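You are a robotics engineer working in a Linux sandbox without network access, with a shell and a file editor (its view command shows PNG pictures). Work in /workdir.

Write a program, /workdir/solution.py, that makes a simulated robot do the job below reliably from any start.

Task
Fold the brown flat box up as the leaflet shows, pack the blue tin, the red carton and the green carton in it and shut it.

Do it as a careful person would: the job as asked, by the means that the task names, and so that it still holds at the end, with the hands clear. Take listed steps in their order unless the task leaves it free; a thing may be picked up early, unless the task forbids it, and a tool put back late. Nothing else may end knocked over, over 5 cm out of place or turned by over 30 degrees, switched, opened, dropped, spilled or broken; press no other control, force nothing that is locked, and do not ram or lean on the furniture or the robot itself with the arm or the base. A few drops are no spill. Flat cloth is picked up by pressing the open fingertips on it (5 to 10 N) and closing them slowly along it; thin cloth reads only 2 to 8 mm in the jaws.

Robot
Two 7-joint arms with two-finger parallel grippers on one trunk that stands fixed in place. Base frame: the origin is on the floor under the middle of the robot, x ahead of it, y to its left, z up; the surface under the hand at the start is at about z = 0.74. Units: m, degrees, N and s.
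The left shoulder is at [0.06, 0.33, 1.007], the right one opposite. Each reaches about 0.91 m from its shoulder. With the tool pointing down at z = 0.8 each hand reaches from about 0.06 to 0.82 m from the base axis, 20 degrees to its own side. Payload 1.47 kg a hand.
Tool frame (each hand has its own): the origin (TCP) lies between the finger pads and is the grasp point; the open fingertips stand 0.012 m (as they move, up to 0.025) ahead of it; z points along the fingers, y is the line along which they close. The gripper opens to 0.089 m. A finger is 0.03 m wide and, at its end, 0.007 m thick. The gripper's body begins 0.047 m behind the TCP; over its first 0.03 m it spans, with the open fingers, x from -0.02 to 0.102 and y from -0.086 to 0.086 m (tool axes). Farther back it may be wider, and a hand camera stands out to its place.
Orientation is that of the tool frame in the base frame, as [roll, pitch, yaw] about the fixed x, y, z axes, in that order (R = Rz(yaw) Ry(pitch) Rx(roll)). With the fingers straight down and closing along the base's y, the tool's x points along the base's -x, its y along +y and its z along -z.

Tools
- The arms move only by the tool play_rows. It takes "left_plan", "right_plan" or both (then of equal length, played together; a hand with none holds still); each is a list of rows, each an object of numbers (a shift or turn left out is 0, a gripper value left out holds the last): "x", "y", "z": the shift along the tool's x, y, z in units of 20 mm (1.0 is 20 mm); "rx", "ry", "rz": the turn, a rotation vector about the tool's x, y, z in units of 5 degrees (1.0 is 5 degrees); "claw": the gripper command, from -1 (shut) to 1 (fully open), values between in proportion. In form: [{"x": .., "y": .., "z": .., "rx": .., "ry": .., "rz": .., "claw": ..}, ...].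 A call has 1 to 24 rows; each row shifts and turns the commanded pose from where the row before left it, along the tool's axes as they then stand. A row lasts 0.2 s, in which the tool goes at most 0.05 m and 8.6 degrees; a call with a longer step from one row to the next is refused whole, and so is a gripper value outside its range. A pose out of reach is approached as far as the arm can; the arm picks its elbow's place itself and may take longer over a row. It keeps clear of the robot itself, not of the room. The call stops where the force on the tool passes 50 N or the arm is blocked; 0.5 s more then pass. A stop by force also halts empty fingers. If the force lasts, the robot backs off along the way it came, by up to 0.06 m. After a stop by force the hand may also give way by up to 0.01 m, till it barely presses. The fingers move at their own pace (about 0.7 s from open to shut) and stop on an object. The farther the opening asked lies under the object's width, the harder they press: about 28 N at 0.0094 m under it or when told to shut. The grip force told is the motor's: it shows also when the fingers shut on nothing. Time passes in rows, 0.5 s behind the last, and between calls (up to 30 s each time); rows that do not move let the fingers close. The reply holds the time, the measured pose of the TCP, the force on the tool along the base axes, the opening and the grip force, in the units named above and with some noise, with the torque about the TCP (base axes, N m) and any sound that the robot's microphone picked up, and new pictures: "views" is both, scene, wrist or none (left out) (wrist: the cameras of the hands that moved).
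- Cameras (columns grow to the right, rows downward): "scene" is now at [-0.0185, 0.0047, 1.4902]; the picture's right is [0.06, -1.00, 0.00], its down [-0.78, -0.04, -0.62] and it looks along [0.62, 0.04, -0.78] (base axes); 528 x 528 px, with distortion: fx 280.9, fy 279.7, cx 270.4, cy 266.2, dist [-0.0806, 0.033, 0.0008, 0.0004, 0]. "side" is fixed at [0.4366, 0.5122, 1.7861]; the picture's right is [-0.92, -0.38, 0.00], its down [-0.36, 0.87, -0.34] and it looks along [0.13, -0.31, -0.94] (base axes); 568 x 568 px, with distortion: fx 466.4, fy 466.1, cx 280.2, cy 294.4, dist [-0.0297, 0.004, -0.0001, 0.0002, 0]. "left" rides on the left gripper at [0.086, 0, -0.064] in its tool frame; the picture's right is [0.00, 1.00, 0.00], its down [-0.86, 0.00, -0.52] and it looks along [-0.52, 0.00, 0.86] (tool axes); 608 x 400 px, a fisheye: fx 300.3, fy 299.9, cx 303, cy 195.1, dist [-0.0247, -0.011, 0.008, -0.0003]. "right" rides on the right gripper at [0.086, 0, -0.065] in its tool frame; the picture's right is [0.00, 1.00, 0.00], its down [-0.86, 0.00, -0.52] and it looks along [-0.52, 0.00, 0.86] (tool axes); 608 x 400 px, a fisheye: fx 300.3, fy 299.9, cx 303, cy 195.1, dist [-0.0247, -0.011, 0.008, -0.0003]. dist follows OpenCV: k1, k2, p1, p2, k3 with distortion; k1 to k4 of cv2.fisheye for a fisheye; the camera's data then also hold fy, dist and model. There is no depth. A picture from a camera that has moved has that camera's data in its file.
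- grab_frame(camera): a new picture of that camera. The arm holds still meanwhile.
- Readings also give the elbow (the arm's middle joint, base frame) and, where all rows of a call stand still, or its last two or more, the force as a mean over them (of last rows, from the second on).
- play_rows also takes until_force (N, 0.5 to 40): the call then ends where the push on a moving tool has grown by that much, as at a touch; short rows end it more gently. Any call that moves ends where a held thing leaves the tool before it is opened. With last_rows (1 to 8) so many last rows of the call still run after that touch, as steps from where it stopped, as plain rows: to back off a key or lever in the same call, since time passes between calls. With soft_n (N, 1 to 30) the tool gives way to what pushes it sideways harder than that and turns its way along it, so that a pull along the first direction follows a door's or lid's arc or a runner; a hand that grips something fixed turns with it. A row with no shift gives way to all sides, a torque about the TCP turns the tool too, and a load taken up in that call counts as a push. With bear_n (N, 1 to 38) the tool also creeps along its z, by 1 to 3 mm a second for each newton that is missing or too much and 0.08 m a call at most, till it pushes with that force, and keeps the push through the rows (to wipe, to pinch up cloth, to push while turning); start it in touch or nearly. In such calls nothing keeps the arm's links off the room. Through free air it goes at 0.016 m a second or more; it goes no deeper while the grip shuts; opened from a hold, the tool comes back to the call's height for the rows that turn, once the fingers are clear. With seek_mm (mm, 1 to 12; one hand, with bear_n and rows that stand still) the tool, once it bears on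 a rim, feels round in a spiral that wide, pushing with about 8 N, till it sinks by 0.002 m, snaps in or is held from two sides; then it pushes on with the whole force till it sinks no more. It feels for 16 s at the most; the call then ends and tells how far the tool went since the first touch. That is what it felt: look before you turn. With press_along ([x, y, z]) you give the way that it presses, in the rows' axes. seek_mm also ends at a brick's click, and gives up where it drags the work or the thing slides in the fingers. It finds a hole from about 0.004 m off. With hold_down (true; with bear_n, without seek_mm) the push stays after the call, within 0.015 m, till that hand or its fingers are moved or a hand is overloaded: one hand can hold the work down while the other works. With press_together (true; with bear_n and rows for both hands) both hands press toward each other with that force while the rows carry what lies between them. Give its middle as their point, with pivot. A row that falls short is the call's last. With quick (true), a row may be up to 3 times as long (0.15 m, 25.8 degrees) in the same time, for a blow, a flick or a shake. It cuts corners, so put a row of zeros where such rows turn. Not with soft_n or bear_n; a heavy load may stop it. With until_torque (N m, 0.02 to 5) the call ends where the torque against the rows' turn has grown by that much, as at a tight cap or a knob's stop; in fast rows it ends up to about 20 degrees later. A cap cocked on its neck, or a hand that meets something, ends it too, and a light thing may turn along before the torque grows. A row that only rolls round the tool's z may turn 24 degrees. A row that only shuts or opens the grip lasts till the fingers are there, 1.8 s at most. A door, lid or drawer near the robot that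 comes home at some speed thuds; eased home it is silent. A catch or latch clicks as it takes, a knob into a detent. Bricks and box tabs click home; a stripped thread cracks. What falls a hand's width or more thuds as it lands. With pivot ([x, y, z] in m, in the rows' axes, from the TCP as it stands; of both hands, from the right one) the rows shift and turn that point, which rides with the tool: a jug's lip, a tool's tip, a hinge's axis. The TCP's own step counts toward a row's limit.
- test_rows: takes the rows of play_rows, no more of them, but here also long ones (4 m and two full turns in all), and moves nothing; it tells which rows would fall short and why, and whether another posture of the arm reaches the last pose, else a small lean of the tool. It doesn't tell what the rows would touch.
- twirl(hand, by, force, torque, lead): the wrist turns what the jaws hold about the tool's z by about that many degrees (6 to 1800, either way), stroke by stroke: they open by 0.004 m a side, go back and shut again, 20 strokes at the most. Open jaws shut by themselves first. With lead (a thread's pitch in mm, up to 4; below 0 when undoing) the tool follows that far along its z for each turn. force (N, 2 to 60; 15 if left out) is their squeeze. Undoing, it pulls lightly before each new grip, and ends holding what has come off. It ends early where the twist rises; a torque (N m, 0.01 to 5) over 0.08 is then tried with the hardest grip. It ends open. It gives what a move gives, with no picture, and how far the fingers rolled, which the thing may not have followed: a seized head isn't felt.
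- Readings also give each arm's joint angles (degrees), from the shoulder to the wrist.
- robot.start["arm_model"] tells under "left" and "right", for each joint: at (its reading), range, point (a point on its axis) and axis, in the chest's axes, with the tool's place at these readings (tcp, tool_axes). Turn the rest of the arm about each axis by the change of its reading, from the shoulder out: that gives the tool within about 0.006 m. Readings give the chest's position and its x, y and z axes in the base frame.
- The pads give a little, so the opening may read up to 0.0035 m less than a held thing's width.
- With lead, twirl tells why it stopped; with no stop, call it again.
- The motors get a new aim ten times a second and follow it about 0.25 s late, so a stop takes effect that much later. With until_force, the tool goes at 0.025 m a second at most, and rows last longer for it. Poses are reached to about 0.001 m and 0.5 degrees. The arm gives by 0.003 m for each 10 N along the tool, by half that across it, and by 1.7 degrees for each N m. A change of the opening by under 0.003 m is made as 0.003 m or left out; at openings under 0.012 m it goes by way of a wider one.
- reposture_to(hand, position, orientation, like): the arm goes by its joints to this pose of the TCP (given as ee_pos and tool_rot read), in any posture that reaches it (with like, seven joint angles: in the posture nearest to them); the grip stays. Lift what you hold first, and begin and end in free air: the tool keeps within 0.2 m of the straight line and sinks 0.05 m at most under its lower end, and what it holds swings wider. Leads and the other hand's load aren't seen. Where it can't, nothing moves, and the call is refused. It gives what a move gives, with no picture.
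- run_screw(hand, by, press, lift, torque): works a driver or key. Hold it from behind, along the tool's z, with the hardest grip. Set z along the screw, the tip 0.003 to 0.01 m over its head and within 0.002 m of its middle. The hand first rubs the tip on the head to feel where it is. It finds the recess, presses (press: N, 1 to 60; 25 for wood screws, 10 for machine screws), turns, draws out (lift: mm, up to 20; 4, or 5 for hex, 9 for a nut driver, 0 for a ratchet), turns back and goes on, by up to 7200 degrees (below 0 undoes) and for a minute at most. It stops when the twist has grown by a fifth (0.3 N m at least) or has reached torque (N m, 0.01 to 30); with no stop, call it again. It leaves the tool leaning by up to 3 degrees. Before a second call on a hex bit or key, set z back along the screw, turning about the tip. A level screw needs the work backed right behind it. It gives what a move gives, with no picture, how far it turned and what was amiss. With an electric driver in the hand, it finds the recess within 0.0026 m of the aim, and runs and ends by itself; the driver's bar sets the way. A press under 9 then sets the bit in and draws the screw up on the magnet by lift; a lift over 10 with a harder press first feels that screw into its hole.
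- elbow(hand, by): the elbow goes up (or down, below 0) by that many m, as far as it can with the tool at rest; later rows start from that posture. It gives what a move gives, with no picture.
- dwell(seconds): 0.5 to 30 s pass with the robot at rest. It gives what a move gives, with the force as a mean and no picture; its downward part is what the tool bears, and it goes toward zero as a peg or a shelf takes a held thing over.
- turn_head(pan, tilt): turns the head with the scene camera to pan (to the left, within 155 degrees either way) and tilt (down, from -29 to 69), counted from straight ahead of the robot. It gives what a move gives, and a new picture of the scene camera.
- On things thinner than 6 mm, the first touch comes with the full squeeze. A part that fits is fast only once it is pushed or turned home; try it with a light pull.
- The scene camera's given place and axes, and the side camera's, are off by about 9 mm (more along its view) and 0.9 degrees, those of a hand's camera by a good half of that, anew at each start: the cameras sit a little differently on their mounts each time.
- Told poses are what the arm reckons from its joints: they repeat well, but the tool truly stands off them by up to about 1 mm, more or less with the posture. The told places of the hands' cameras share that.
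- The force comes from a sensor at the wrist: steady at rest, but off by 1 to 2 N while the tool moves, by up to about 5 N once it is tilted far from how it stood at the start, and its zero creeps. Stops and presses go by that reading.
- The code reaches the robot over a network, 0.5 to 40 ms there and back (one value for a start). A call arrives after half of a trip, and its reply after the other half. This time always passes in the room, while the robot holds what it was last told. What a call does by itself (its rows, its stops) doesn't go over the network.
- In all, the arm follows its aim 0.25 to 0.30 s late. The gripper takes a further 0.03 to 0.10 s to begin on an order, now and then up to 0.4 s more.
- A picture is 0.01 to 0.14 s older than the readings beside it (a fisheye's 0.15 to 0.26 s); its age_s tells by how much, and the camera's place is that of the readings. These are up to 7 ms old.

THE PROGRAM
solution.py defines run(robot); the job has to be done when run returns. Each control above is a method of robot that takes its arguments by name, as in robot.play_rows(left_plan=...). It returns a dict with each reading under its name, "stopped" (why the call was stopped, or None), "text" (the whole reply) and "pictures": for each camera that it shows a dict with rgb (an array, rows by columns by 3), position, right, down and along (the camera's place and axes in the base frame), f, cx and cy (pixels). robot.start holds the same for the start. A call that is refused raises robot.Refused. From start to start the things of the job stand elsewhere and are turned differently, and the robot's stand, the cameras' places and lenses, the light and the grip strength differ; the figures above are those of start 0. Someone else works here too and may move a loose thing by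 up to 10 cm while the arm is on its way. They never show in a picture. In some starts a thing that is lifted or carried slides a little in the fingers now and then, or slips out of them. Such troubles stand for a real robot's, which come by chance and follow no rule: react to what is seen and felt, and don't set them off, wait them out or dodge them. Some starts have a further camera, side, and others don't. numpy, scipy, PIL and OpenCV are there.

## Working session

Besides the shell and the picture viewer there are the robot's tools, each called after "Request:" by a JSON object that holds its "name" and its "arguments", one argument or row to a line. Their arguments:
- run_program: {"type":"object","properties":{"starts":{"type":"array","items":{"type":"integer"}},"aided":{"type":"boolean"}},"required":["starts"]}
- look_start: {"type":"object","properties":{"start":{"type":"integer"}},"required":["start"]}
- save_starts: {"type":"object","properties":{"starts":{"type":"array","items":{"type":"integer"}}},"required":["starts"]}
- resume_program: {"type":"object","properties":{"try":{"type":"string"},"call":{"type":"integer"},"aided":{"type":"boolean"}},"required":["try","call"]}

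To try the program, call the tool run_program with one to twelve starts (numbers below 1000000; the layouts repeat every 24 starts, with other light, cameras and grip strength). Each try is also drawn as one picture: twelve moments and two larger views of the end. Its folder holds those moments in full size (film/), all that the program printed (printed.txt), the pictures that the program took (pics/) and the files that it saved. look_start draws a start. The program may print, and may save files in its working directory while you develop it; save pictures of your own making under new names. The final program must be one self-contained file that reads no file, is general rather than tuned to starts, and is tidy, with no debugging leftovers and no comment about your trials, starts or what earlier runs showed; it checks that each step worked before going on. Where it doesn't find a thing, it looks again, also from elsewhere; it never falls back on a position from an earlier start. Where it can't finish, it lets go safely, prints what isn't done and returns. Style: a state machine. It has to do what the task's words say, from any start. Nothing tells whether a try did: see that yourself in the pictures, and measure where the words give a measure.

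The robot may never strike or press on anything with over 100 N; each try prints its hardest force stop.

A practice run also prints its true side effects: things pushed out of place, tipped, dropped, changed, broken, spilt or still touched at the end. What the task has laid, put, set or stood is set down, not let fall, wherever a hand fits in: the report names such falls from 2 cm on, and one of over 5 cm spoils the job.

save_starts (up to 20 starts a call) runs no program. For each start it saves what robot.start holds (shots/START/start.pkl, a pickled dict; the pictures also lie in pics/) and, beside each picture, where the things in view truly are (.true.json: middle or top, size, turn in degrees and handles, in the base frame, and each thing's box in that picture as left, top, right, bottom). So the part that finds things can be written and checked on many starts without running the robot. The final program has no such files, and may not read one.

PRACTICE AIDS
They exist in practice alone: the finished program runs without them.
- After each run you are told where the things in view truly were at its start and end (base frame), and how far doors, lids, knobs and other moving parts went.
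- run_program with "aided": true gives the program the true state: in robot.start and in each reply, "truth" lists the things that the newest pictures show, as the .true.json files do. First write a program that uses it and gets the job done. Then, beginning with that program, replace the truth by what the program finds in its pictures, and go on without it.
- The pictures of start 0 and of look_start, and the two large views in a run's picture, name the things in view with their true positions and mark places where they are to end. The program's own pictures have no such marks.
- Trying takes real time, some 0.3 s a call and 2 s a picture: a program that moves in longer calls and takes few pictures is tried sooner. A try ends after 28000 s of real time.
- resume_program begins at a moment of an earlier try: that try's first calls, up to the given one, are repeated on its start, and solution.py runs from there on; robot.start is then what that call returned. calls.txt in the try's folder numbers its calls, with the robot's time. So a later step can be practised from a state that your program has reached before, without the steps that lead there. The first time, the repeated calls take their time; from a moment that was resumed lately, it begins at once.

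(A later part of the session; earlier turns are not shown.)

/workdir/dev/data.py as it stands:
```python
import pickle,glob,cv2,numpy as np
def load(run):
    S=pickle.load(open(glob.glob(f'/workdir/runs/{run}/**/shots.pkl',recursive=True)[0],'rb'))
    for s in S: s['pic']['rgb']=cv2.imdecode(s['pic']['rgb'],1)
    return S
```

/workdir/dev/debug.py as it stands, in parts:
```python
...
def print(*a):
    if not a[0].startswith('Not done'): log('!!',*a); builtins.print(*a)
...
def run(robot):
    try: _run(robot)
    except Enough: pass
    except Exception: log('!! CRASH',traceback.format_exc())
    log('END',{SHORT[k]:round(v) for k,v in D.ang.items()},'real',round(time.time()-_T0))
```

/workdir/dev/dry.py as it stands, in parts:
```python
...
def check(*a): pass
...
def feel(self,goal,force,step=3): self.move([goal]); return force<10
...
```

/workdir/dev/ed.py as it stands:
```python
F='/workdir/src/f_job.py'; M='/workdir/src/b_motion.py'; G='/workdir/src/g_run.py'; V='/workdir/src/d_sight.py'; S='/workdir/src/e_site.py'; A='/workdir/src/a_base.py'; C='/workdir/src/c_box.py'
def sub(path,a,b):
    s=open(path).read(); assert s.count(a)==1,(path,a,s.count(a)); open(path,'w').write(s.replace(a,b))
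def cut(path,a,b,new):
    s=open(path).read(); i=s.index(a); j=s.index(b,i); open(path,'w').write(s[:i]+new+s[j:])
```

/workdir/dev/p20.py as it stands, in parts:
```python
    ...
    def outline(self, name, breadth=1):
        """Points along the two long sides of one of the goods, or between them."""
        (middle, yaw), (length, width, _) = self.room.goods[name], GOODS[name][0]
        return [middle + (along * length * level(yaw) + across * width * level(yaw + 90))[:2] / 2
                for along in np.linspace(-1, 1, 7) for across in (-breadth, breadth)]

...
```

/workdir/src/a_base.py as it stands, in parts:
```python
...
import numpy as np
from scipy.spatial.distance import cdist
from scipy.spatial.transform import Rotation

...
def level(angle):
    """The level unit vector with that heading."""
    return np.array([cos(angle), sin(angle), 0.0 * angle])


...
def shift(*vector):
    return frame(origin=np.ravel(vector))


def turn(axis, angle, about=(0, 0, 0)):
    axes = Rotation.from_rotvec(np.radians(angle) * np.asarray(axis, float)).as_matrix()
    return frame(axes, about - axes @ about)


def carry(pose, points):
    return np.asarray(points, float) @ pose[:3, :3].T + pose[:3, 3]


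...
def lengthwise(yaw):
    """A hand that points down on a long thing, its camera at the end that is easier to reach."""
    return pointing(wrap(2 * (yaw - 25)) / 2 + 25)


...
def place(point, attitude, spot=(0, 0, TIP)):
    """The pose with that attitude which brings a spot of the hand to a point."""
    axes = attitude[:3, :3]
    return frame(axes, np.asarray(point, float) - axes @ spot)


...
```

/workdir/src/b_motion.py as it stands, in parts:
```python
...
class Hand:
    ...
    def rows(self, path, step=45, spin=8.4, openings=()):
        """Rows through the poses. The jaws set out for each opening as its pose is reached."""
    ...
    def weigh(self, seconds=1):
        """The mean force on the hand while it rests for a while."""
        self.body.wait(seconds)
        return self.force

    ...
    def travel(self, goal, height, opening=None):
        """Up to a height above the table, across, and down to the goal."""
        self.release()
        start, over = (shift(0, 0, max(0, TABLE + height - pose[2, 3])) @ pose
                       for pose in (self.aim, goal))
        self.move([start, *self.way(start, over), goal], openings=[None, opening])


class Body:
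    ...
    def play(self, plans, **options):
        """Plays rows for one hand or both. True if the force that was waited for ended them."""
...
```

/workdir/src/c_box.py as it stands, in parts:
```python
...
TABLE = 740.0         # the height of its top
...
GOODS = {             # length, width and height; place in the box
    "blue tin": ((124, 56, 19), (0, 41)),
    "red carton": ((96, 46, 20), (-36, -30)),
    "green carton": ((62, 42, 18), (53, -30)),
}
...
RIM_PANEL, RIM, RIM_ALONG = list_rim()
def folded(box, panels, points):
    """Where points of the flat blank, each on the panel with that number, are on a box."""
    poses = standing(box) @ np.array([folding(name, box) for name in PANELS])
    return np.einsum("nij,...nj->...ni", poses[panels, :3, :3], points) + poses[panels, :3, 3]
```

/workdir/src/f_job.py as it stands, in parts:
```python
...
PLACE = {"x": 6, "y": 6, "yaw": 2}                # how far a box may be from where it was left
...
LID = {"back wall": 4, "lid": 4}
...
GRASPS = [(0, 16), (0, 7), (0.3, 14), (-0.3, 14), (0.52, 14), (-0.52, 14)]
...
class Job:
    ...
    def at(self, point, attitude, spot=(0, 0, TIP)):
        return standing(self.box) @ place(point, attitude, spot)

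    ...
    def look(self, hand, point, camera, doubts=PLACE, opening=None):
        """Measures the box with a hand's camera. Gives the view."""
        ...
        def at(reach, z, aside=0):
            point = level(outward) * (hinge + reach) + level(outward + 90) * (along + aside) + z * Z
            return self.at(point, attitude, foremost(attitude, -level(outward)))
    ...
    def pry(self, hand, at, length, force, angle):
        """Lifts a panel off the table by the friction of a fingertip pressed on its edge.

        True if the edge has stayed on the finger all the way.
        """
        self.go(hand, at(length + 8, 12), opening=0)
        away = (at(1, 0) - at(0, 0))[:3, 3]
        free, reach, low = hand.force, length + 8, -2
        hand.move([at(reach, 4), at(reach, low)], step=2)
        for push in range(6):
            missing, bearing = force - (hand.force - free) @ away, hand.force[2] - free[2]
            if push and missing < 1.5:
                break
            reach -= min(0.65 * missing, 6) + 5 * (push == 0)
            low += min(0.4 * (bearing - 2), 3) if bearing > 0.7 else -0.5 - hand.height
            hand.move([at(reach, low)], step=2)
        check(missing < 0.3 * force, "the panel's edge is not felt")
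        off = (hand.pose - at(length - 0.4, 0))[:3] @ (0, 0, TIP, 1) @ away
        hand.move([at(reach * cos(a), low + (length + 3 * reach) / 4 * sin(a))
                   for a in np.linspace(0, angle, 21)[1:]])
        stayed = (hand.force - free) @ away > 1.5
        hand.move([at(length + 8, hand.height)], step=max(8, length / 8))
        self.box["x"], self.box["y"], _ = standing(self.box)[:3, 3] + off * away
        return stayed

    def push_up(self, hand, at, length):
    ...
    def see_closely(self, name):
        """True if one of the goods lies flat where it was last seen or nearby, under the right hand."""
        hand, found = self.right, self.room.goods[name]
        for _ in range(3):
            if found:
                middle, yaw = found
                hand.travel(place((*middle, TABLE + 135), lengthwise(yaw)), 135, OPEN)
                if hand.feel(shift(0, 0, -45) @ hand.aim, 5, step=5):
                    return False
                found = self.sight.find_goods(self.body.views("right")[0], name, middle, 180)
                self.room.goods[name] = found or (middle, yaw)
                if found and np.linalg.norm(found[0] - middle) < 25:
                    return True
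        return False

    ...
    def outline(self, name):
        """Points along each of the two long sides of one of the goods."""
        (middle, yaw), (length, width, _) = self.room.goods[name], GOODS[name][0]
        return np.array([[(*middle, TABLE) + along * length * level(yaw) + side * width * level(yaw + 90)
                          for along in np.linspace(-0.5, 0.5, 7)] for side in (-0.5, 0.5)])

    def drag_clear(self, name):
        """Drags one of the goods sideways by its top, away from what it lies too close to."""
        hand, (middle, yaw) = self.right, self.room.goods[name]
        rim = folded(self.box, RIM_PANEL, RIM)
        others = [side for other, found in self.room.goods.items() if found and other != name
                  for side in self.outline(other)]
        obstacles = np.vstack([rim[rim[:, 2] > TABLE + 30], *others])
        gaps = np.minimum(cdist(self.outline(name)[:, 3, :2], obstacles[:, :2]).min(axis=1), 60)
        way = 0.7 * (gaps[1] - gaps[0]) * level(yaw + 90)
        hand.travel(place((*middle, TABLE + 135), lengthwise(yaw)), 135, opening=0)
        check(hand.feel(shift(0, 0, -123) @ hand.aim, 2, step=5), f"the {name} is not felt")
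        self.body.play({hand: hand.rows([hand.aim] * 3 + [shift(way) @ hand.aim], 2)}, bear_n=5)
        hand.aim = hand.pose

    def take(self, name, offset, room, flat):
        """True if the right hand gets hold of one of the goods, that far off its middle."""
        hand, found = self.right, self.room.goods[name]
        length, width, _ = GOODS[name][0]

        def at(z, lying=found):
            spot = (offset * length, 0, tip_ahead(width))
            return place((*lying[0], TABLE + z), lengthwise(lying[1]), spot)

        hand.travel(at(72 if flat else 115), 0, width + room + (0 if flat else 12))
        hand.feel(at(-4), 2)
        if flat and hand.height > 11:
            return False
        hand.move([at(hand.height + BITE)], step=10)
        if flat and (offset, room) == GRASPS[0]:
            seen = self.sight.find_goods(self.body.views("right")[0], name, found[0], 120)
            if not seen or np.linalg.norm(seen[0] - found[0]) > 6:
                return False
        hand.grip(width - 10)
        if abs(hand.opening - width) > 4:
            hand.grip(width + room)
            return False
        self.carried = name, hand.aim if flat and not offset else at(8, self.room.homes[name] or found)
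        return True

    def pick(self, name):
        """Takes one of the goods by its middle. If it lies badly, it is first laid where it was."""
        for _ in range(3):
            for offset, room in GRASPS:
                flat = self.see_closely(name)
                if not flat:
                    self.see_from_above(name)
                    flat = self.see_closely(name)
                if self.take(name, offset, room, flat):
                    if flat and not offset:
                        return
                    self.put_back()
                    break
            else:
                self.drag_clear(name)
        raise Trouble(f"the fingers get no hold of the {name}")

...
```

```bash
cd /workdir; for s in 9 12 15 17; do ./L 049_start$s 'DROP|set_down.*TOUCH|feel/take|drag_c|== (19|2[0-2])|!! Tr' | sed -E 's/ +/ /g; s/F\[[^]]*\]//' | cut -c1-110 | awk '/== 19/{f=1} f||/^##/' | head -48; done
```

```text
## /workdir/runs/049_start9
== 19 pack the blue tin call 243 try 0 real 1444
251 feel/take t544 R[-160.9 -230.6 7.4]  w72.3 |
252 feel/take t545 R[-160.3 -230.9 6.1]  w72.8 TOUCH |
!! DROP blue tin -100 (array([ -52. , -121.7, 13. ]), 4, -176.0)
!! Trouble in 'pack the blue tin': dropped on purpose
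== 19 pack the blue tin call 284 try 1 real 1575
294 feel/take t606 R[-56.3 -130.1 43.1]  w71.5 TOUCH |
300 feel/take t618 R[-54.1 -128.2 8.7]  w62.4 TOUCH | box[ 0.3 2. -0.2]
307 feel/set_down t629 R[-0.1 40.7 14. ]  w56.3 g21 TOUCH |
== 20 pack the red carton call 312 try 0 real 1660
318 feel/take t647 R[-82.7 -260.3 6.2]  w61.6 TOUCH |
!! DROP red carton -60 (array([-47.6, -16.8, 22. ]), 155, -178.0)
!! Trouble in 'pack the red carton': dropped on purpose
== 20 pack the red carton call 350 try 1 real 1759
360 feel/take t705 R[-54.7 -17.5 22.1]  w62.1 TOUCH |
366 feel/take t716 R[-54.8 -17.5 22.2]  w52.8 TOUCH |
372 feel/take t725 R[-82.7 -19.4 49.6]  w60.0 TOUCH |
378 feel/take t735 R[-26.5 -12.9 22.4]  w60.0 TOUCH |
384 feel/take t744 R[-104.8 -22.7 49.9]  w60.0 TOUCH |
390 feel/take t755 R[-5.3 -11.5 22. ]  w60.0 TOUCH |
392 feel/drag_cle t762 R[-54.7 -17.2 35.1]  TOUCH |
393 drag_c/pick t765 R[-52.8 -37.3 25.8]  |
399 feel/take t775 R[-54.4 -16.9 22.1]  w62.1 TOUCH |
405 feel/take t786 R[-54.1 -17.3 22.1]  w52.8 TOUCH |
411 feel/take t797 R[-82.7 -19.2 4.7]  w60.0 |
412 feel/take t798 R[-82.5 -18.9 3.2]  w60.0 TOUCH |
417 feel/set_down t810 R[-89. -288.7 11. ]  w49.6 g21 TOUCH |
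429 feel/take t828 R[-82.1 -255.6 6. ]  w61.6 TOUCH |
438 feel/set_down t842 R[-35.7 -30.1 5.4]  w46.1 g21 TOUCH |
== 21 pack the green carton call 443 try 0 real 2050
449 feel/take t860 R[-6. -280.8 5.9]  w57.9 TOUCH |
!! DROP green carton 10 (array([ 62.6, -43.6, 12. ]), 180, 176.0)
!! Trouble in 'pack the green carton': dropped on purpose
== 21 pack the green carton call 482 try 1 real 2156
492 feel/take t921 R[58.6 -44.8 52. ]  w57.6 TOUCH |
498 feel/take t929 R[57.3 -43.4 49.6]  w48.3 TOUCH |
504 feel/take t938 R[38.3 -43.3 52. ]  w55.7 TOUCH |
510 feel/take t946 R[75.8 -45.2 52.1]  w55.7 TOUCH |
516 feel/take t954 R[24.4 -42.9 52.1]  w55.7 TOUCH |
522 feel/take t963 R[89.5 -44.4 52.4]  w55.7 TOUCH |
524 feel/drag_cle t970 R[55.7 -44.4 21.2]  TOUCH |
525 drag_c/pick t973 R[57.7 -27.6 20.9]  |
531 feel/take t984 R[56.8 -30.1 14.3]  w57.9 TOUCH |
537 feel/take t996 R[57. -30.8 4.6]  w48.8 TOUCH |
544 feel/set_down t1006 R[53.2 -30.8 7.5]  w41.6 g19 TOUCH |
== 22 shut the lid call 549 try 0 real 2355
## /workdir/runs/049_start12
== 19 pack the blue tin call 241 try 0 real 1414
249 feel/take t550 R[-130.8 -281.7 6.3]  w71.6 |
250 feel/take t551 R[-130.9 -281.6 6.3]  w71.9 TOUCH |
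!! DROP blue tin -70 (array([-38.9, -26.9, 40. ]), 26, -140.0)
!! Trouble in 'pack the blue tin': dropped on purpose
== 19 pack the blue tin call 282 try 1 real 1556
298 feel/take t630 R[-42.8 -27.4 51.3]  w84.1 |
299 feel/take t633 R[-43.5 -26.9 9.7]  w84.1 TOUCH |
303 feel/set_down t644 R[-130.7 -283.7 16.9]  w58.9 g27 TOUCH |
311 feel/take t658 R[-125.4 -288.2 6.6]  w71.6 |
312 feel/take t659 R[-125.2 -288. 6.2]  w71.6 TOUCH |
321 feel/set_down t673 R[0.1 40.3 5.4]  w56.0 g27 TOUCH |
== 20 pack the red carton call 326 try 0 real 1701
332 feel/take t692 R[-48.7 -252.5 6.1]  w62.1 TOUCH |
!! DROP red carton -150 (array([ -44. , -148.8, 15. ]), 6, -127.0)
!! Trouble in 'pack the red carton': dropped on purpose
== 20 pack the red carton call 364 try 1 real 1801
370 feel/take t751 R[-45.5 -151.1 5.9]  w62.1 TOUCH |
379 feel/set_down t764 R[-35.4 -30. 11.8]  w47.3 g28 TOUCH |
== 21 pack the green carton call 384 try 0 real 1867
390 feel/take t783 R[20.7 -225.4 5.9]  w58.0 TOUCH |
!! DROP green carton -90 (array([ 72.4, -144.2, 9. ]), 180, 175.0)
!! Trouble in 'pack the green carton': dropped on purpose
== 21 pack the green carton call 423 try 1 real 1966
433 feel/take t847 R[73.6 -145.4 4.1]  w58.0 |
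434 feel/take t848 R[73.7 -145.3 1.5]  w58.0 TOUCH |
443 feel/set_down t860 R[53.3 -30.4 6.4]  w41.2 g24 TOUCH |
== 22 shut the lid call 448 try 0 real 2037
## /workdir/runs/049_start15
== 19 pack the blue tin call 234 try 0 real 1374
241 feel/take t526 R[-86.5 -410.5 6.9]  w72.0 |
242 feel/take t527 R[-86.6 -410.4 6.1]  w72.0 TOUCH |
!! DROP blue tin -20 (array([-10.1, -20.6, 12. ]), 0, 1.0)
!! Trouble in 'pack the blue tin': dropped on purpose
== 19 pack the blue tin call 274 try 1 real 1503
280 feel/take t588 R[-9.2 -23.3 9. ]  w72.0 TOUCH | LID=14
289 feel/set_down t600 R[-0.3 41.6 11.4]  w56.0 g26 TOUCH |
== 20 pack the red carton call 294 try 0 real 1571
300 feel/take t618 R[-84.9 -327.9 5.9]  w62.0 TOUCH |
!! DROP red carton -85 (array([ -48.2, -134.6, 10. ]), 180, -4.0)
!! Trouble in 'pack the red carton': dropped on purpose
== 20 pack the red carton call 332 try 1 real 1673
342 feel/take t678 R[-44.3 -134.2 4.9]  w62.0 |
343 feel/take t679 R[-44. -134.1 3.4]  w62.0 TOUCH |
352 feel/set_down t690 R[-36.1 -30.3 9.2]  w46.0 g26 TOUCH |
== 21 pack the green carton call 357 try 0 real 1741
363 feel/take t708 R[-79.5 -250.3 5.9]  w58.0 TOUCH |
!! DROP green carton -40 (array([ 48.7, -41. , 12. ]), 0, 2.0)
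!! Trouble in 'pack the green carton': dropped on purpose
== 21 pack the green carton call 396 try 1 real 1847
402 feel/take t762 R[47.3 -38.8 50.3]  w58.0 TOUCH |
408 feel/take t771 R[48. -40.5 44. ]  w48.8 TOUCH |
414 feel/take t780 R[30. -41.1 51.4]  w56.0 TOUCH |
420 feel/take t788 R[68.3 -39.3 48.6]  w55.5 TOUCH |
426 feel/take t797 R[14.8 -41.6 51.5]  w56.0 TOUCH |
432 feel/take t806 R[81.1 -39.9 47.1]  w55.5 TOUCH | box[-0.9 -1.7 -0.8]
434 feel/drag_cle t813 R[48.2 -41.2 21. ]  TOUCH |
435 drag_c/pick t816 R[49.3 -27.8 20.9]  |
441 feel/take t826 R[47.6 -27.4 14.5]  w58.0 TOUCH |
447 feel/take t838 R[49.1 -29.2 3.3]  w48.8 TOUCH |
454 feel/set_down t848 R[53.6 -29.2 5.3]  w41.3 g24 TOUCH |
== 22 shut the lid call 459 try 0 real 2036
## /workdir/runs/049_start17
== 19 pack the blue tin call 242 try 0 real 1429
250 feel/take t543 R[-115.3 -282.4 6.3]  w72.2 |
251 feel/take t544 R[-115.3 -282.4 6.1]  w72.2 TOUCH |
!! DROP blue tin -200 (array([ -90. , -198.8, 25. ]), 22, -110.0)
!! Trouble in 'pack the blue tin': dropped on purpose
== 19 pack the blue tin call 283 try 1 real 1562
289 feel/take t605 R[-98.7 -202.1 26. ]  w72.2 TOUCH |
295 feel/take t616 R[-94.8 -207.4 26.3]  w62.9 TOUCH |
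301 feel/take t626 R[-102.4 -242.5 26.2]  w69.9 TOUCH |
307 feel/take t638 R[-85.4 -170.9 6.1]  w69.9 |
308 feel/take t639 R[-85.5 -170.9 6.1]  w69.9 TOUCH |
313 feel/set_down t649 R[-130. -245.3 15.3]  w58.8 g28 TOUCH |
325 feel/take t668 R[-117. -270.7 6.2]  w72.2 TOUCH |
334 feel/set_down t682 R[1.4 41.2 5.8]  w55.9 g27 TOUCH |
== 20 pack the red carton call 339 try 0 real 1739
345 feel/take t701 R[-38.4 -261.8 6.2]  w62.2 TOUCH |
!! DROP red carton -5 (array([-37.2, -14.4, 13. ]), 0, 171.0)
!! Trouble in 'pack the red carton': dropped on purpose
== 20 pack the red carton call 377 try 1 real 1846
383 feel/take t759 R[-39.2 -14.2 22.3]  w62.2 TOUCH |
389 feel/take t769 R[-36.8 -13.1 22.2]  w52.9 TOUCH |
395 feel/take t780 R[-65.4 -11.5 22. ]  w59.9 TOUCH |
401 feel/take t791 R[-8.9 -16. 22.4]  w59.9 TOUCH |
407 feel/take t800 R[-87. -10.3 49.5]  w59.9 TOUCH |
413 feel/take t811 R[12.9 -16.1 22.1]  w59.9 TOUCH |
415 feel/drag_cle t818 R[-37.1 -12.9 23.3]  TOUCH |
416 drag_c/pick t822 R[-38.2 -31.9 23. ]  |
422 feel/take t830 R[-38.2 -36.5 48.6]  w62.2 TOUCH | box[-0.6 -2.6 0.1]
428 feel/take t841 R[-38.4 -34.8 8.4]  w52.9 TOUCH |
435 feel/set_down t851 R[-35.4 -30.8 12. ]  w45.9 g26 TOUCH |
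== 21 pack the green carton call 440 try 0 real 2040
446 feel/take t870 R[38.7 -239.4 6.3]  w58.1 TOUCH |
!! DROP green carton -75 (array([ 34.3, -64. , 24. ]), 90, 175.0)
!! Trouble in 'pack the green carton': dropped on purpose
== 21 pack the green carton call 479 try 1 real 2145
492 feel/take t939 R[34.2 -62.1 48. ]  w69.9 |
493 feel/take t943 R[34.1 -61.7 3.2]  w69.9 TOUCH |
509 feel/take t968 R[35.1 -56. 46.4]  w60.7 |
510 feel/take t972 R[35.3 -56.1 3.2]  w60.7 TOUCH |
526 feel/take t998 R[15.7 -51.3 47.7]  w68.1 |
527 feel/take t1000 R[15.9 -51.2 23.5]  w68.1 TOUCH |
543 feel/take t1025 R[53.7 -43.9 47.9]  w68.1 |
544 feel/take t1029 R[53.4 -44. 3.2]  w68.1 TOUCH |
560 feel/take t1054 R[3.1 -41.1 47.4]  w68.1 |
561 feel/take t1057 R[3.3 -41.3 23. ]  w68.1 TOUCH |
577 feel/take t1082 R[66.6 -31.9 47.4]  w68.1 |
578 feel/take t1086 R[66.6 -32.6 3.5]  w68.1 TOUCH |
```

```bash
cd /workdir; ./L 049_start17 | awk '/^578 /{f=1} f' | grep -E 'GOODS green|TOUCH|drag_c|box\[|!!|LOOK|grip|STOP|tilt[0-9]+$' | sed -E 's/ +/ /g' | cut -c1-140 | awk '!/GOODS/||/askew/' | head -70
```

```text
578 feel/take t1086 R[66.6 -32.6 3.5] F[0.3 0.1 0.8] w68.1 TOUCH |
580 move/grip t1088 R[67.2 -32.7 4.7] F[0.8 -0.8 0.4] w31.8 | box[-3.1 30.8 3.1]
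581 move/grip t1089 R[66.8 -32.2 7.9] F[0.2 0.4 0. ] w55.9 |
583 feel/drag_cle t1096 R[35.3 -33.1 45. ] F[-0. 0.2 0.7] TOUCH |
584 drag_c/pick t1097 R[35.2 -31.1 45.6] F[-0.7 -1.7 6.4] |
GOODS green carton askew tilt90 [435.8 94.2 -2.7] [ 0.8 1.2 -0.7]
598 feel/take t1123 R[34.6 -28.9 3.1] F[0.1 0. 0.8] w69.9 TOUCH |
600 move/grip t1125 R[35.9 -29.6 4.6] F[0.7 -0.5 0.3] w31.8 | box[-3.7 35.6 3.5]
601 move/grip t1126 R[35.6 -29.4 8.1] F[0.1 0.3 0.2] w58.1 |
GOODS green carton askew tilt90 [436. 99.3 -1.8] [1. 1.3 0.2]
615 feel/take t1152 R[34.9 -24. 3.1] F[0.4 0.2 0.8] w60.7 TOUCH |
617 move/grip t1153 R[34.9 -24.3 5. ] F[0.5 -1. 0.4] w31.8 | box[-4.5 39.7 4.2]
618 move/grip t1154 R[34.9 -24.3 6.9] F[-0. 0.2 0.1] w49.2 |
GOODS green carton askew tilt90 [436.2 104.1 -1.4] [ 1.2 1.1 -0.4]
632 feel/take t1179 R[16.1 -20.3 23.1] F[0.2 -0.2 0.6] w68.1 TOUCH |
634 move/grip t1181 R[16.1 -21.1 24.5] F[0.4 -0.4 0.1] w31.8 | box[-5.2 44.9 4.5]
635 move/grip t1182 R[16.1 -21.1 27.5] F[0.2 0.1 0.1] w55.9 |
GOODS green carton askew tilt90 [436.3 109.1 -0.4] [0.3 1.1 0.6]
649 feel/take t1208 R[53.5 -12.8 3.3] F[0. -0.2 0.8] w68.1 TOUCH |
651 move/grip t1210 R[52.5 -13.1 4.8] F[-0.1 -0.1 -0.1] w31.8 | box[-5.8 48.9 5.1]
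652 move/grip t1211 R[52.4 -13.1 7.8] F[0.1 0.1 0. ] w55.9 |
GOODS green carton askew tilt90 [436.6 113.7 -0.3] [ 0.6 1.7 -0.3]
666 feel/take t1236 R[2. -12.7 23.2] F[0. -0.1 0.6] w68.1 TOUCH |
668 move/grip t1238 R[2.3 -13. 24.8] F[0.4 -1.5 0.8] w31.8 | WT=80 IW=99 box[-6.3 53.6 5.3]
669 move/grip t1239 R[2.2 -13. 27.7] F[0.1 -0.2 0. ] w55.9 |
GOODS green carton askew tilt90 [436.6 118.6 0.1] [0.6 1.6 0.1]
683 feel/take t1265 R[65.4 -2. 3.1] F[0. -0.2 0.5] w68.1 TOUCH |
685 move/grip t1267 R[65.7 -1.9 4.9] F[0. -0.2 0. ] w31.8 | box[-7.7 57.5 6.5]
686 move/grip t1268 R[65.7 -1.8 7.9] F[-0.1 0.2 -0.2] w55.9 |
688 feel/drag_cle t1274 R[33.8 -4.4 44.8] F[-0. 0.2 0.5] TOUCH |
689 drag_c/pick t1277 R[34.7 -16.9 45. ] F[-0.5 3.1 4.3] | box[-5.3 47.3 4.9]
690 move/travel t1278 R[34.6 -7.2 144.3] F[-0.2 -0. -0.1] w88.8 | box[-5.2 44.7 4.3]
GOODS green carton askew tilt90 [435.9 108.3 -1. ] [0.9 0.3 0. ]
703 feel/take t1303 R[34.9 -18.4 3.6] F[0.3 -0.1 0.5] w69.9 TOUCH |
705 move/grip t1305 R[33.6 -15.5 5. ] F[0.3 -0.5 -0.2] w31.8 | box[-6. 48.8 4.9]
706 move/grip t1306 R[33.7 -15.3 8.4] F[-0. 0.1 -0.1] w58.1 |
GOODS green carton askew tilt90 [436.1 113.3 -0.4] [ 0.1 1.3 -0.4]
720 feel/take t1332 R[34.5 -10. 3.3] F[-0.1 0.2 1. ] w61.1 TOUCH |
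722 move/grip t1333 R[33.3 -10.9 4.5] F[0.5 -0.6 0. ] w31.8 | box[-6.8 52.8 5.6]
723 move/grip t1334 R[32.9 -10.5 6.5] F[0. -0.1 0. ] w49.2 |
GOODS green carton askew tilt90 [436.7 118.2 -0. ] [0.7 2.2 0. ]
737 feel/take t1359 R[14.8 -7.5 23.3] F[0. -0.1 0.6] w68.1 TOUCH |
739 move/grip t1361 R[15.5 -6.8 24.9] F[0.6 -0.8 0.2] w31.8 | box[-7.3 58.4 5.7]
740 move/grip t1362 R[15.2 -6.5 27.9] F[0.4 -0.1 0. ] w55.9 |
GOODS green carton askew tilt90 [437. 123.8 0.1] [1. 1.8 0.1]
754 feel/take t1388 R[52.3 2.7 3.2] F[0.1 -0.3 0.7] w68.1 TOUCH |
756 move/grip t1390 R[52.1 2. 4.7] F[0.1 -0.4 0.1] w31.8 | box[-8.4 62.9 6.5]
757 move/grip t1390 R[52.1 1.9 7.7] F[0. -0.2 -0.1] w55.9 |
GOODS green carton askew tilt90 [437.2 128.9 1.1] [1.2 1.9 0.1]
771 feel/take t1415 R[1. 1.9 23.2] F[0.4 0.1 0.4] w68.1 TOUCH |
773 move/grip t1417 R[1.1 1.5 24.8] F[0.5 -0.9 0.3] w31.8 | box[-9.3 67.8 6.8]
774 move/grip t1418 R[0.9 1.4 27.8] F[0.2 -0.2 -0.1] w55.9 |
GOODS green carton askew tilt90 [437.2 133.9 1.6] [1.2 1.9 0.6]
788 feel/take t1444 R[64.9 14.1 3.4] F[0.1 -0.4 0.7] w68.1 TOUCH |
790 move/grip t1446 R[64.4 14.6 4.7] F[0.3 -0.1 -0.1] w31.8 | box[-10.9 72.1 8.1]
791 move/grip t1447 R[64.5 14.5 7.8] F[0.2 0. -0.1] w55.9 |
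793 feel/drag_cle t1454 R[33.5 11.7 44.9] F[0.1 -0.1 1. ] TOUCH |
794 drag_c/pick t1456 R[32.9 9.5 45. ] F[0. 1.6 3.9] |
!! Trouble in 'pack the green carton': the fingers get no hold of the green carton
797 move/let_go t1458 R[33.8 7.4 102.4] F[0.3 -0.2 0. ] | box[-10.7 70.5 7.3]
804 togeth/survey t1469 L[4.2 170.8 212.5] F[-0.2 0.9 0.5] w88.8 R[-22.7 -128.6 213. ] F[0.3 0.2 0. ] w88.8 | box[-0.2 2.2 0.4]
LOOK 97 433/0.57 x 400>400.3(+0.7) y 195>197.6(-0.2) yaw 1>1.7(-0.1) BW 6>7.2(-1.9) LID 16>13.5(+1.1)
817 move/travel t1492 R[34.9 -64.2 147.9] F[0. 0.1 -0.2] w88.8 | box[-0.7 0.2 0. ]
GOODS green carton askew tilt90 [436.6 136.9 1.7] [ 0.6 0.9 -0.3]
830 feel/take t1516 R[35. -61.6 3.1] F[0.5 -0.4 0.9] w69.9 TOUCH |
832 move/grip t1518 R[34.9 -62.2 4.8] F[0.6 -1.2 0.6] w31.8 | box[-1. 4.6 0.5]
833 move/grip t1520 R[34.5 -61.9 8.2] F[0.4 -0. 0. ] w58.1 |
GOODS green carton askew tilt90 [437.1 141.8 2.6] [1.1 1.8 0.6]
847 feel/take t1546 R[35.5 -57.3 3.3] F[0.1 -0.4 0.7] w60.7 TOUCH |
849 move/grip t1547 R[34.5 -57.2 4.3] F[0.3 -0.3 -0.1] w31.8 | box[-1.4 9.8 0.8]
```

```bash
cd /workdir/dev; cat > /tmp/e3.py <<'EOF'
from ed import *
cut(F,"    def drag_clear(self, name):","    def take(self",'''    def abreast(self, pose, things=()):
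        """Where the walls and some of the goods cross the line of the jaws, from their middle."""
        rim = folded(self.box, RIM_PANEL, RIM)
        points = np.vstack([rim[rim[:, 2] > TABLE + 30], *map(self.outline, things)])
        x, y, _ = carry(np.linalg.inv(pose), points).T
        return y[abs(x) < 30]

    def drag_clear(self, name, flat):
        """Drags one of the goods by its top, away from what it leans on or lies too close to."""
        hand, (middle, yaw) = self.right, self.room.goods[name]
        self.look(hand, (0, 0, 160), 0, PLACE | LID)
        above = place((*middle, TABLE + 135), lengthwise(yaw))
        others = [other for other in GOODS if other != name and self.room.goods[other]]
        near = np.r_[self.abreast(above, others), -90, 90]
        way = (near[near < 0].max() + near[near >= 0].min()) / 2
        way = np.copysign(max(abs(way) + 2, 0 if flat else 35), way)
        hand.travel(above, 135, opening=0)
        check(hand.feel(above @ shift(0, 0, 123), 2, step=5), f"the {name} is not felt")
        self.body.play({hand: hand.rows([hand.aim] * 3 + [hand.aim @ shift(0, way, 0)], 2)}, bear_n=5)
        hand.aim = hand.pose

''')
sub(F,'''        return np.array([[(*middle, TABLE) + along * length * level(yaw) + side * width * level(yaw + 90)
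                          for along in np.linspace(-0.5, 0.5, 7)] for side in (-0.5, 0.5)])
''','''        return carry(shift(*middle, TABLE) @ turn(Z, yaw),
                     list(product(np.linspace(-length, length, 7) / 2, (-width / 2, width / 2), [0])))
''')
sub(F,'''"""Points along each of the two long sides''','''"""Points along the two long sides''')
sub(F,'''        hand.travel(at(72 if flat else 115), 0, width + room + (0 if flat else 12))
''','''        if (abs(self.abreast(at(0))) < width / 2 + 5).any():
            return False
        hand.travel(at(72 if flat else 115), 0, width + room + (0 if flat else 12))
''')
sub(F,'''        for _ in range(3):
            for offset, room in GRASPS:
''','''        for grasps in (GRASPS[:2], GRASPS, GRASPS, GRASPS[:2]):
            for offset, room in grasps:
''')
sub(F,"self.drag_clear(name)\n        raise","self.drag_clear(name, flat)\n        raise")
sub(A,"from scipy.spatial.distance import cdist\n","")
EOF
PYTHONPATH=. python3 /tmp/e3.py; cd ..; grep -n cdist src/*.py; for s in 9 12 15 17; do ./LL 049_start$s 8 8 | grep -E '##|move/pry.*FW|push_up.*FW|LOOK' ; done
```

```text
## /workdir/runs/049_start9
109 move/pry t231 R[0.1 -158. 74.7] F[-0.6 0. 0.2] | FW=7 WT=-2
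116 move/pry t244 R[-0.1 -157.6 75.4] F[-1.2 -1.9 0.4] | FW=46 WT=8 IW=7
117 move/pry t245 R[0.1 -205.8 74.6] F[-0.5 -0.3 0.2] | FW=17 WT=0 IW=0
120 move/push_up t251 R[-0. -97.1 81.2] F[0.3 -1.6 0.7] | FFE=89 FW=87 WT=6 IW=5 NFE=89
LOOK 4 93/0.76 x 348>347.3(-0.7) y 310>309.6(+1.0) yaw 12>12.6(+0.4) NS 74>75.0(+0.4) FS 74>76.2(+1.2) FW 40>41.5(+0.9)
## /workdir/runs/049_start12
108 move/pry t235 R[-0.3 -159.2 73.5] F[0.1 0.6 -0.6] | FW=6
115 move/pry t247 R[0.3 -158. 74.8] F[-1.1 -1.8 -0.5] | FW=45 WT=11 IW=7
116 move/pry t249 R[0.3 -207.1 73.3] F[0.1 0.3 -0.5] | FW=16 WT=3 IW=0
119 move/push_up t256 R[0.2 -98.7 80.9] F[1. -1.7 0.6] | FFE=88 FW=85 WT=10 IW=6 NFE=88
LOOK 4 87/0.66 x 365>364.8(+0.0) y 301>299.6(+1.0) yaw 9>9.0(+0.2) NS 74>75.4(+1.0) FS 74>75.7(+0.8) FW 40>42.2(+2.6)
## /workdir/runs/049_start15
108 move/pry t230 R[0.6 -162.1 75.5] F[-1.3 -6.5 4.5] | FW=37 WT=14 IW=12
109 move/pry t232 R[-1. -207.5 74.5] F[0.4 -0.1 -0.4] | FW=11 WT=-1 IW=-1
112 move/push_up t238 R[-0.2 -98.4 81.5] F[0.6 -2. 0.9] | NFE=88 FFE=88 FW=86 WT=7 IW=6
LOOK 4 100/0.68 x 349>348.5(+0.3) y 311>311.1(+1.7) yaw 12>12.2(+0.1) NS 74>74.2(-0.6) FS 74>76.1(+1.0) FW 40>40.5(+0.7)
## /workdir/runs/049_start17
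116 move/pry t243 R[1.2 -161.9 74.7] F[0.2 -5.2 3. ] | FW=39 WT=12 IW=11
117 move/pry t245 R[-0.3 -206.8 73.7] F[0. 0.2 -0.1] | FW=12 WT=-0 IW=0
120 move/push_up t251 R[-0.2 -98.1 81.1] F[0.9 -1.5 0.5] | NFE=88 FW=86 WT=6 IW=6 FFE=88
LOOK 4 92/0.57 x 366>365.9(+1.3) y 300>300.3(+0.9) yaw 9>9.1(-0.3) NS 74>75.0(+0.3) FS 74>75.4(+1.5) FW 40>40.8(+0.7)
```

```bash
cd /workdir/dev; PYTHONPATH=. python3 - <<'EOF'
from ed import *
sub(F,'''        stayed = (hand.force - free) @ away > 1.5
''','''        pushing = hand.weigh()
''')
sub(F,'''        return stayed
''','''        return (pushing - hand.weigh()) @ away > 0.9
''')
EOF
cd ..; for s in 9 12 15 17; do ./L 049_start$s '!!|^==.*try [1-9]' | grep -v -E 'DROP|on purpose|== (19|20|21)'; ./LL 049_start$s 10 10 | grep -E 'click|check|w1[0-3]\.' | cut -c1-150 | tail -5; done; ./L 049_start15 | grep -E 'WT=' | tail -8 | cut -c1-170
```

```text
## /workdir/runs/049_start9
148 move/coax t302 R[57.2 -77.5 20.1] F[-0.8 -3.1 6.6] w13.1 | WT=47
161 move/coax t324 R[57.6 -81.2 7.9] F[-0.3 -0.4 0.2] w13.6 ['heard: click, click'] | WT=82 IW=97 tilt1
## /workdir/runs/049_start12
148 move/coax t308 R[57.7 -76.7 20.9] F[0.4 -2.9 6.4] w11.6 | WT=50 box[-0.4 0. -0.2]
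158 move/coax t324 R[54.8 -77. 7.6] F[-0.3 -0.5 -0.2] w14.5 ['heard: click, click'] | WT=82 IW=97
## /workdir/runs/049_start15
140 move/coax t287 R[57.5 -77.2 21.7] F[0.1 -3.9 7.8] w12.7 | WT=47
151 move/coax t305 R[55.4 -79.5 5.8] F[0.4 -0.3 -0.2] w14.5 ['heard: click, click'] | WT=83 IW=96
## /workdir/runs/049_start17
!! Trouble in 'pack the green carton': the fingers get no hold of the green carton
!! Trouble in 'pack the green carton': the fingers get no hold of the green carton
!! Trouble in 'pack the green carton': the box is not found
148 move/coax t300 R[55.8 -76.6 20.6] F[-0.7 -2.9 5.6] w12.9 | WT=48 IW=124
152 move/coax t306 R[54.8 -76.6 9.3] F[0.1 2.4 1.8] w13.7 | WT=52
159 move/coax t318 R[55.1 -76.8 9. ] F[0. 0.3 -0.2] w14.4 ['heard: click, click'] | WT=82 IW=98
141 move/coax t288 R[57.6 -76.9 22.5] F[0.4 0.8 1.7] w19.2   | WT=37 IW=121 box[-0.3 -3.6 -0.1]
142 move/coax t289 R[57.3 -78.9 10.3] F[1. -1.6 6.4] w19.2   | WT=41 IW=123 box[-0.6 -5.1 -0.3]
143 move/coax t291 R[56.6 -79.9 7.1] F[1.5 -0.7 2.8] w9.2   | WT=58 IW=122 box[-1.5 -1.5  0. ]
144 move/coax t293 R[56. -78.1 6.7] F[0.4 -0.2 3.5] w14.5   | WT=53 IW=120
147 press/coax t300 L[-54.8 -74.7 51.8] F[-0.5 0.5 3.2] q[28 -31 -24 177 28 26 84] STOP stopped in row 4 (right hand): the held thing left the tool; the commanded pose is
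148 press/coax t301 L[-53.5 -74.4 50.4] F[-2.5 3. 23.9] q[29 -31 -26 177 30 24 82]   | WT=70 IW=107 box[-2.2 -2.7 -0.3]
151 move/coax t305 R[55.4 -79.5 5.8] F[0.4 -0.3 -0.2] w14.5  ['heard: click, click'] | WT=83 IW=96
152 move/coax t306 R[55.1 -79.6 6.4] F[0.6 -0.4 -0.1] w30.5   | WT=84 IW=95
```

```bash
cd /workdir; awk 'length>100{print FILENAME":"FNR": "length}' src/*.py | wc -l; ./B; python3 - <<'EOF'
import subprocess
print(subprocess.run("cd /workdir/dev && timeout 500 python3 t5.py 2>&1 | tail -14 | cut -c1-230",shell=True,capture_output=True,text=True).stdout)
EOF
```

```text
27
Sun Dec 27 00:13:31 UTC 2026
Traceback (most recent call last):
  File "/workdir/dev/t5.py", line 12, in <module>
    res=dry((st['x'],st['y'],st['yaw']),goods=r.goods,start=start,room=r,out=lambda *a:sites.append(a[1]) if len(a)>1 else 0)
  File "/workdir/dev/dry.py", line 90, in dry
    fake.resync(); fake.reset(); step(job,*args); r=fake.rec; r['box']=dict(job.box); res[i]=r
                                 ~~~~^^^^^^^^^^^
  File "/workdir/src/f_job.py", line 553, in pack
    self.pick(name)
    ~~~~~~~~~^^^^^^
  File "/workdir/src/f_job.py", line 520, in pick
    raise Trouble(f"the fingers get no hold of the {name}")
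dry.Trouble: the fingers get no hold of the blue tin
```

```bash
cd /workdir; sed -n 60,100p dev/dry.py | cut -c1-220
```

```text
        s.T[hand]=frame(Rotation.from_euler('xyz',orientation,degrees=True).as_matrix(),1000*np.array(position))
        s.q[hand],err=step_ik(s.k[hand],s.T[hand],np.radians(like),60); s.note(hand,err,np.zeros(7)); return s.reply()
def check(*a): pass
_pry=Job.pry
def pry(self,hand,at,length,force,angle):
    b=dict(self.box); _pry(self,hand,lambda r,z:at(r-8,z),length,0,angle); self.box=b
Job.pry=pry
def feel(self,goal,force,step=3): self.move([goal]); return force<10
Hand.feel=feel
Body.views=lambda self,*c:[None for _ in c]
Sight.locate=lambda self,v,guess,doubts:dict(guess)
Sight.support=lambda self,*a,**k:(100,1)
Sight.calibrate=lambda self,v,guess:dict(guess)
def dry(blank,sites=None,goods=None,first=0,last=99,start=S,room=None,out=print,again=()):
    fake=Fake(start); job=Job(fake)
    Sight.search=lambda self,v,b,y,r:dict(b,x=blank[0],y=blank[1],yaw=blank[2]) if r>200 else dict(b)
    goods=goods or {n:(np.array([430.,-150-80*i]),0) for i,n in enumerate(GOODS)}
    Sight.find_goods=lambda self,v,name,near,radius,**k:(carry(standing(job.box),(*GOODS[name][1],0))[:2],job.box['yaw']) if radius==150 else goods[name]
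    class R:
        def __init__(s,*a): s.goods=dict(goods)
        def site(s,box,kind):
            if room: p=room.site(box,kind); out('  site',np.array(list(p.values()))); return p
            return dict(zip(('x','y','yaw'),sites[kind is LIDDING]))
    globals()['Room'],keep=R,globals().get('Room'); res={}
    for i,(name,step,args,_) in enumerate(STEPS):
        if i>last: break
        if 0<i<first: continue
        if i==first and first>11: job.box.update({n:90 for n in PANELS if 'side' in n or 'ear' in n or 'front' in n or n in('wall top','inner wall')})
        if i==first and first==3: job.box['near side']=78
        if i in again: job.let_go(); fake.reset(); job.find_again([]); r=fake.rec; out(f"   again gap{r['gap']} lim{r['lim']} err{r['err']}")
        fake.resync(); fake.reset(); step(job,*args); r=fake.rec; r['box']=dict(job.box); res[i]=r
        out(f"{i:2d} {name[:26]:26s} t{fake.t-r['t0']:3.0f} gap{r['gap']} lim{r['lim']} err{r['err']} jump{r['jump']}")
    globals()['Room']=keep
    return res
def setg(**k): globals().update(k)
if 'FOLDING' not in globals(): FOLDING,LIDDING=object(),object()
if __name__=='__main__':
    t=time.time(); dry((449,211,0),((440,210,4),(440,105,4)),again=range(1,22) if len(sys.argv)>1 else ()); print(time.time()-t)
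```

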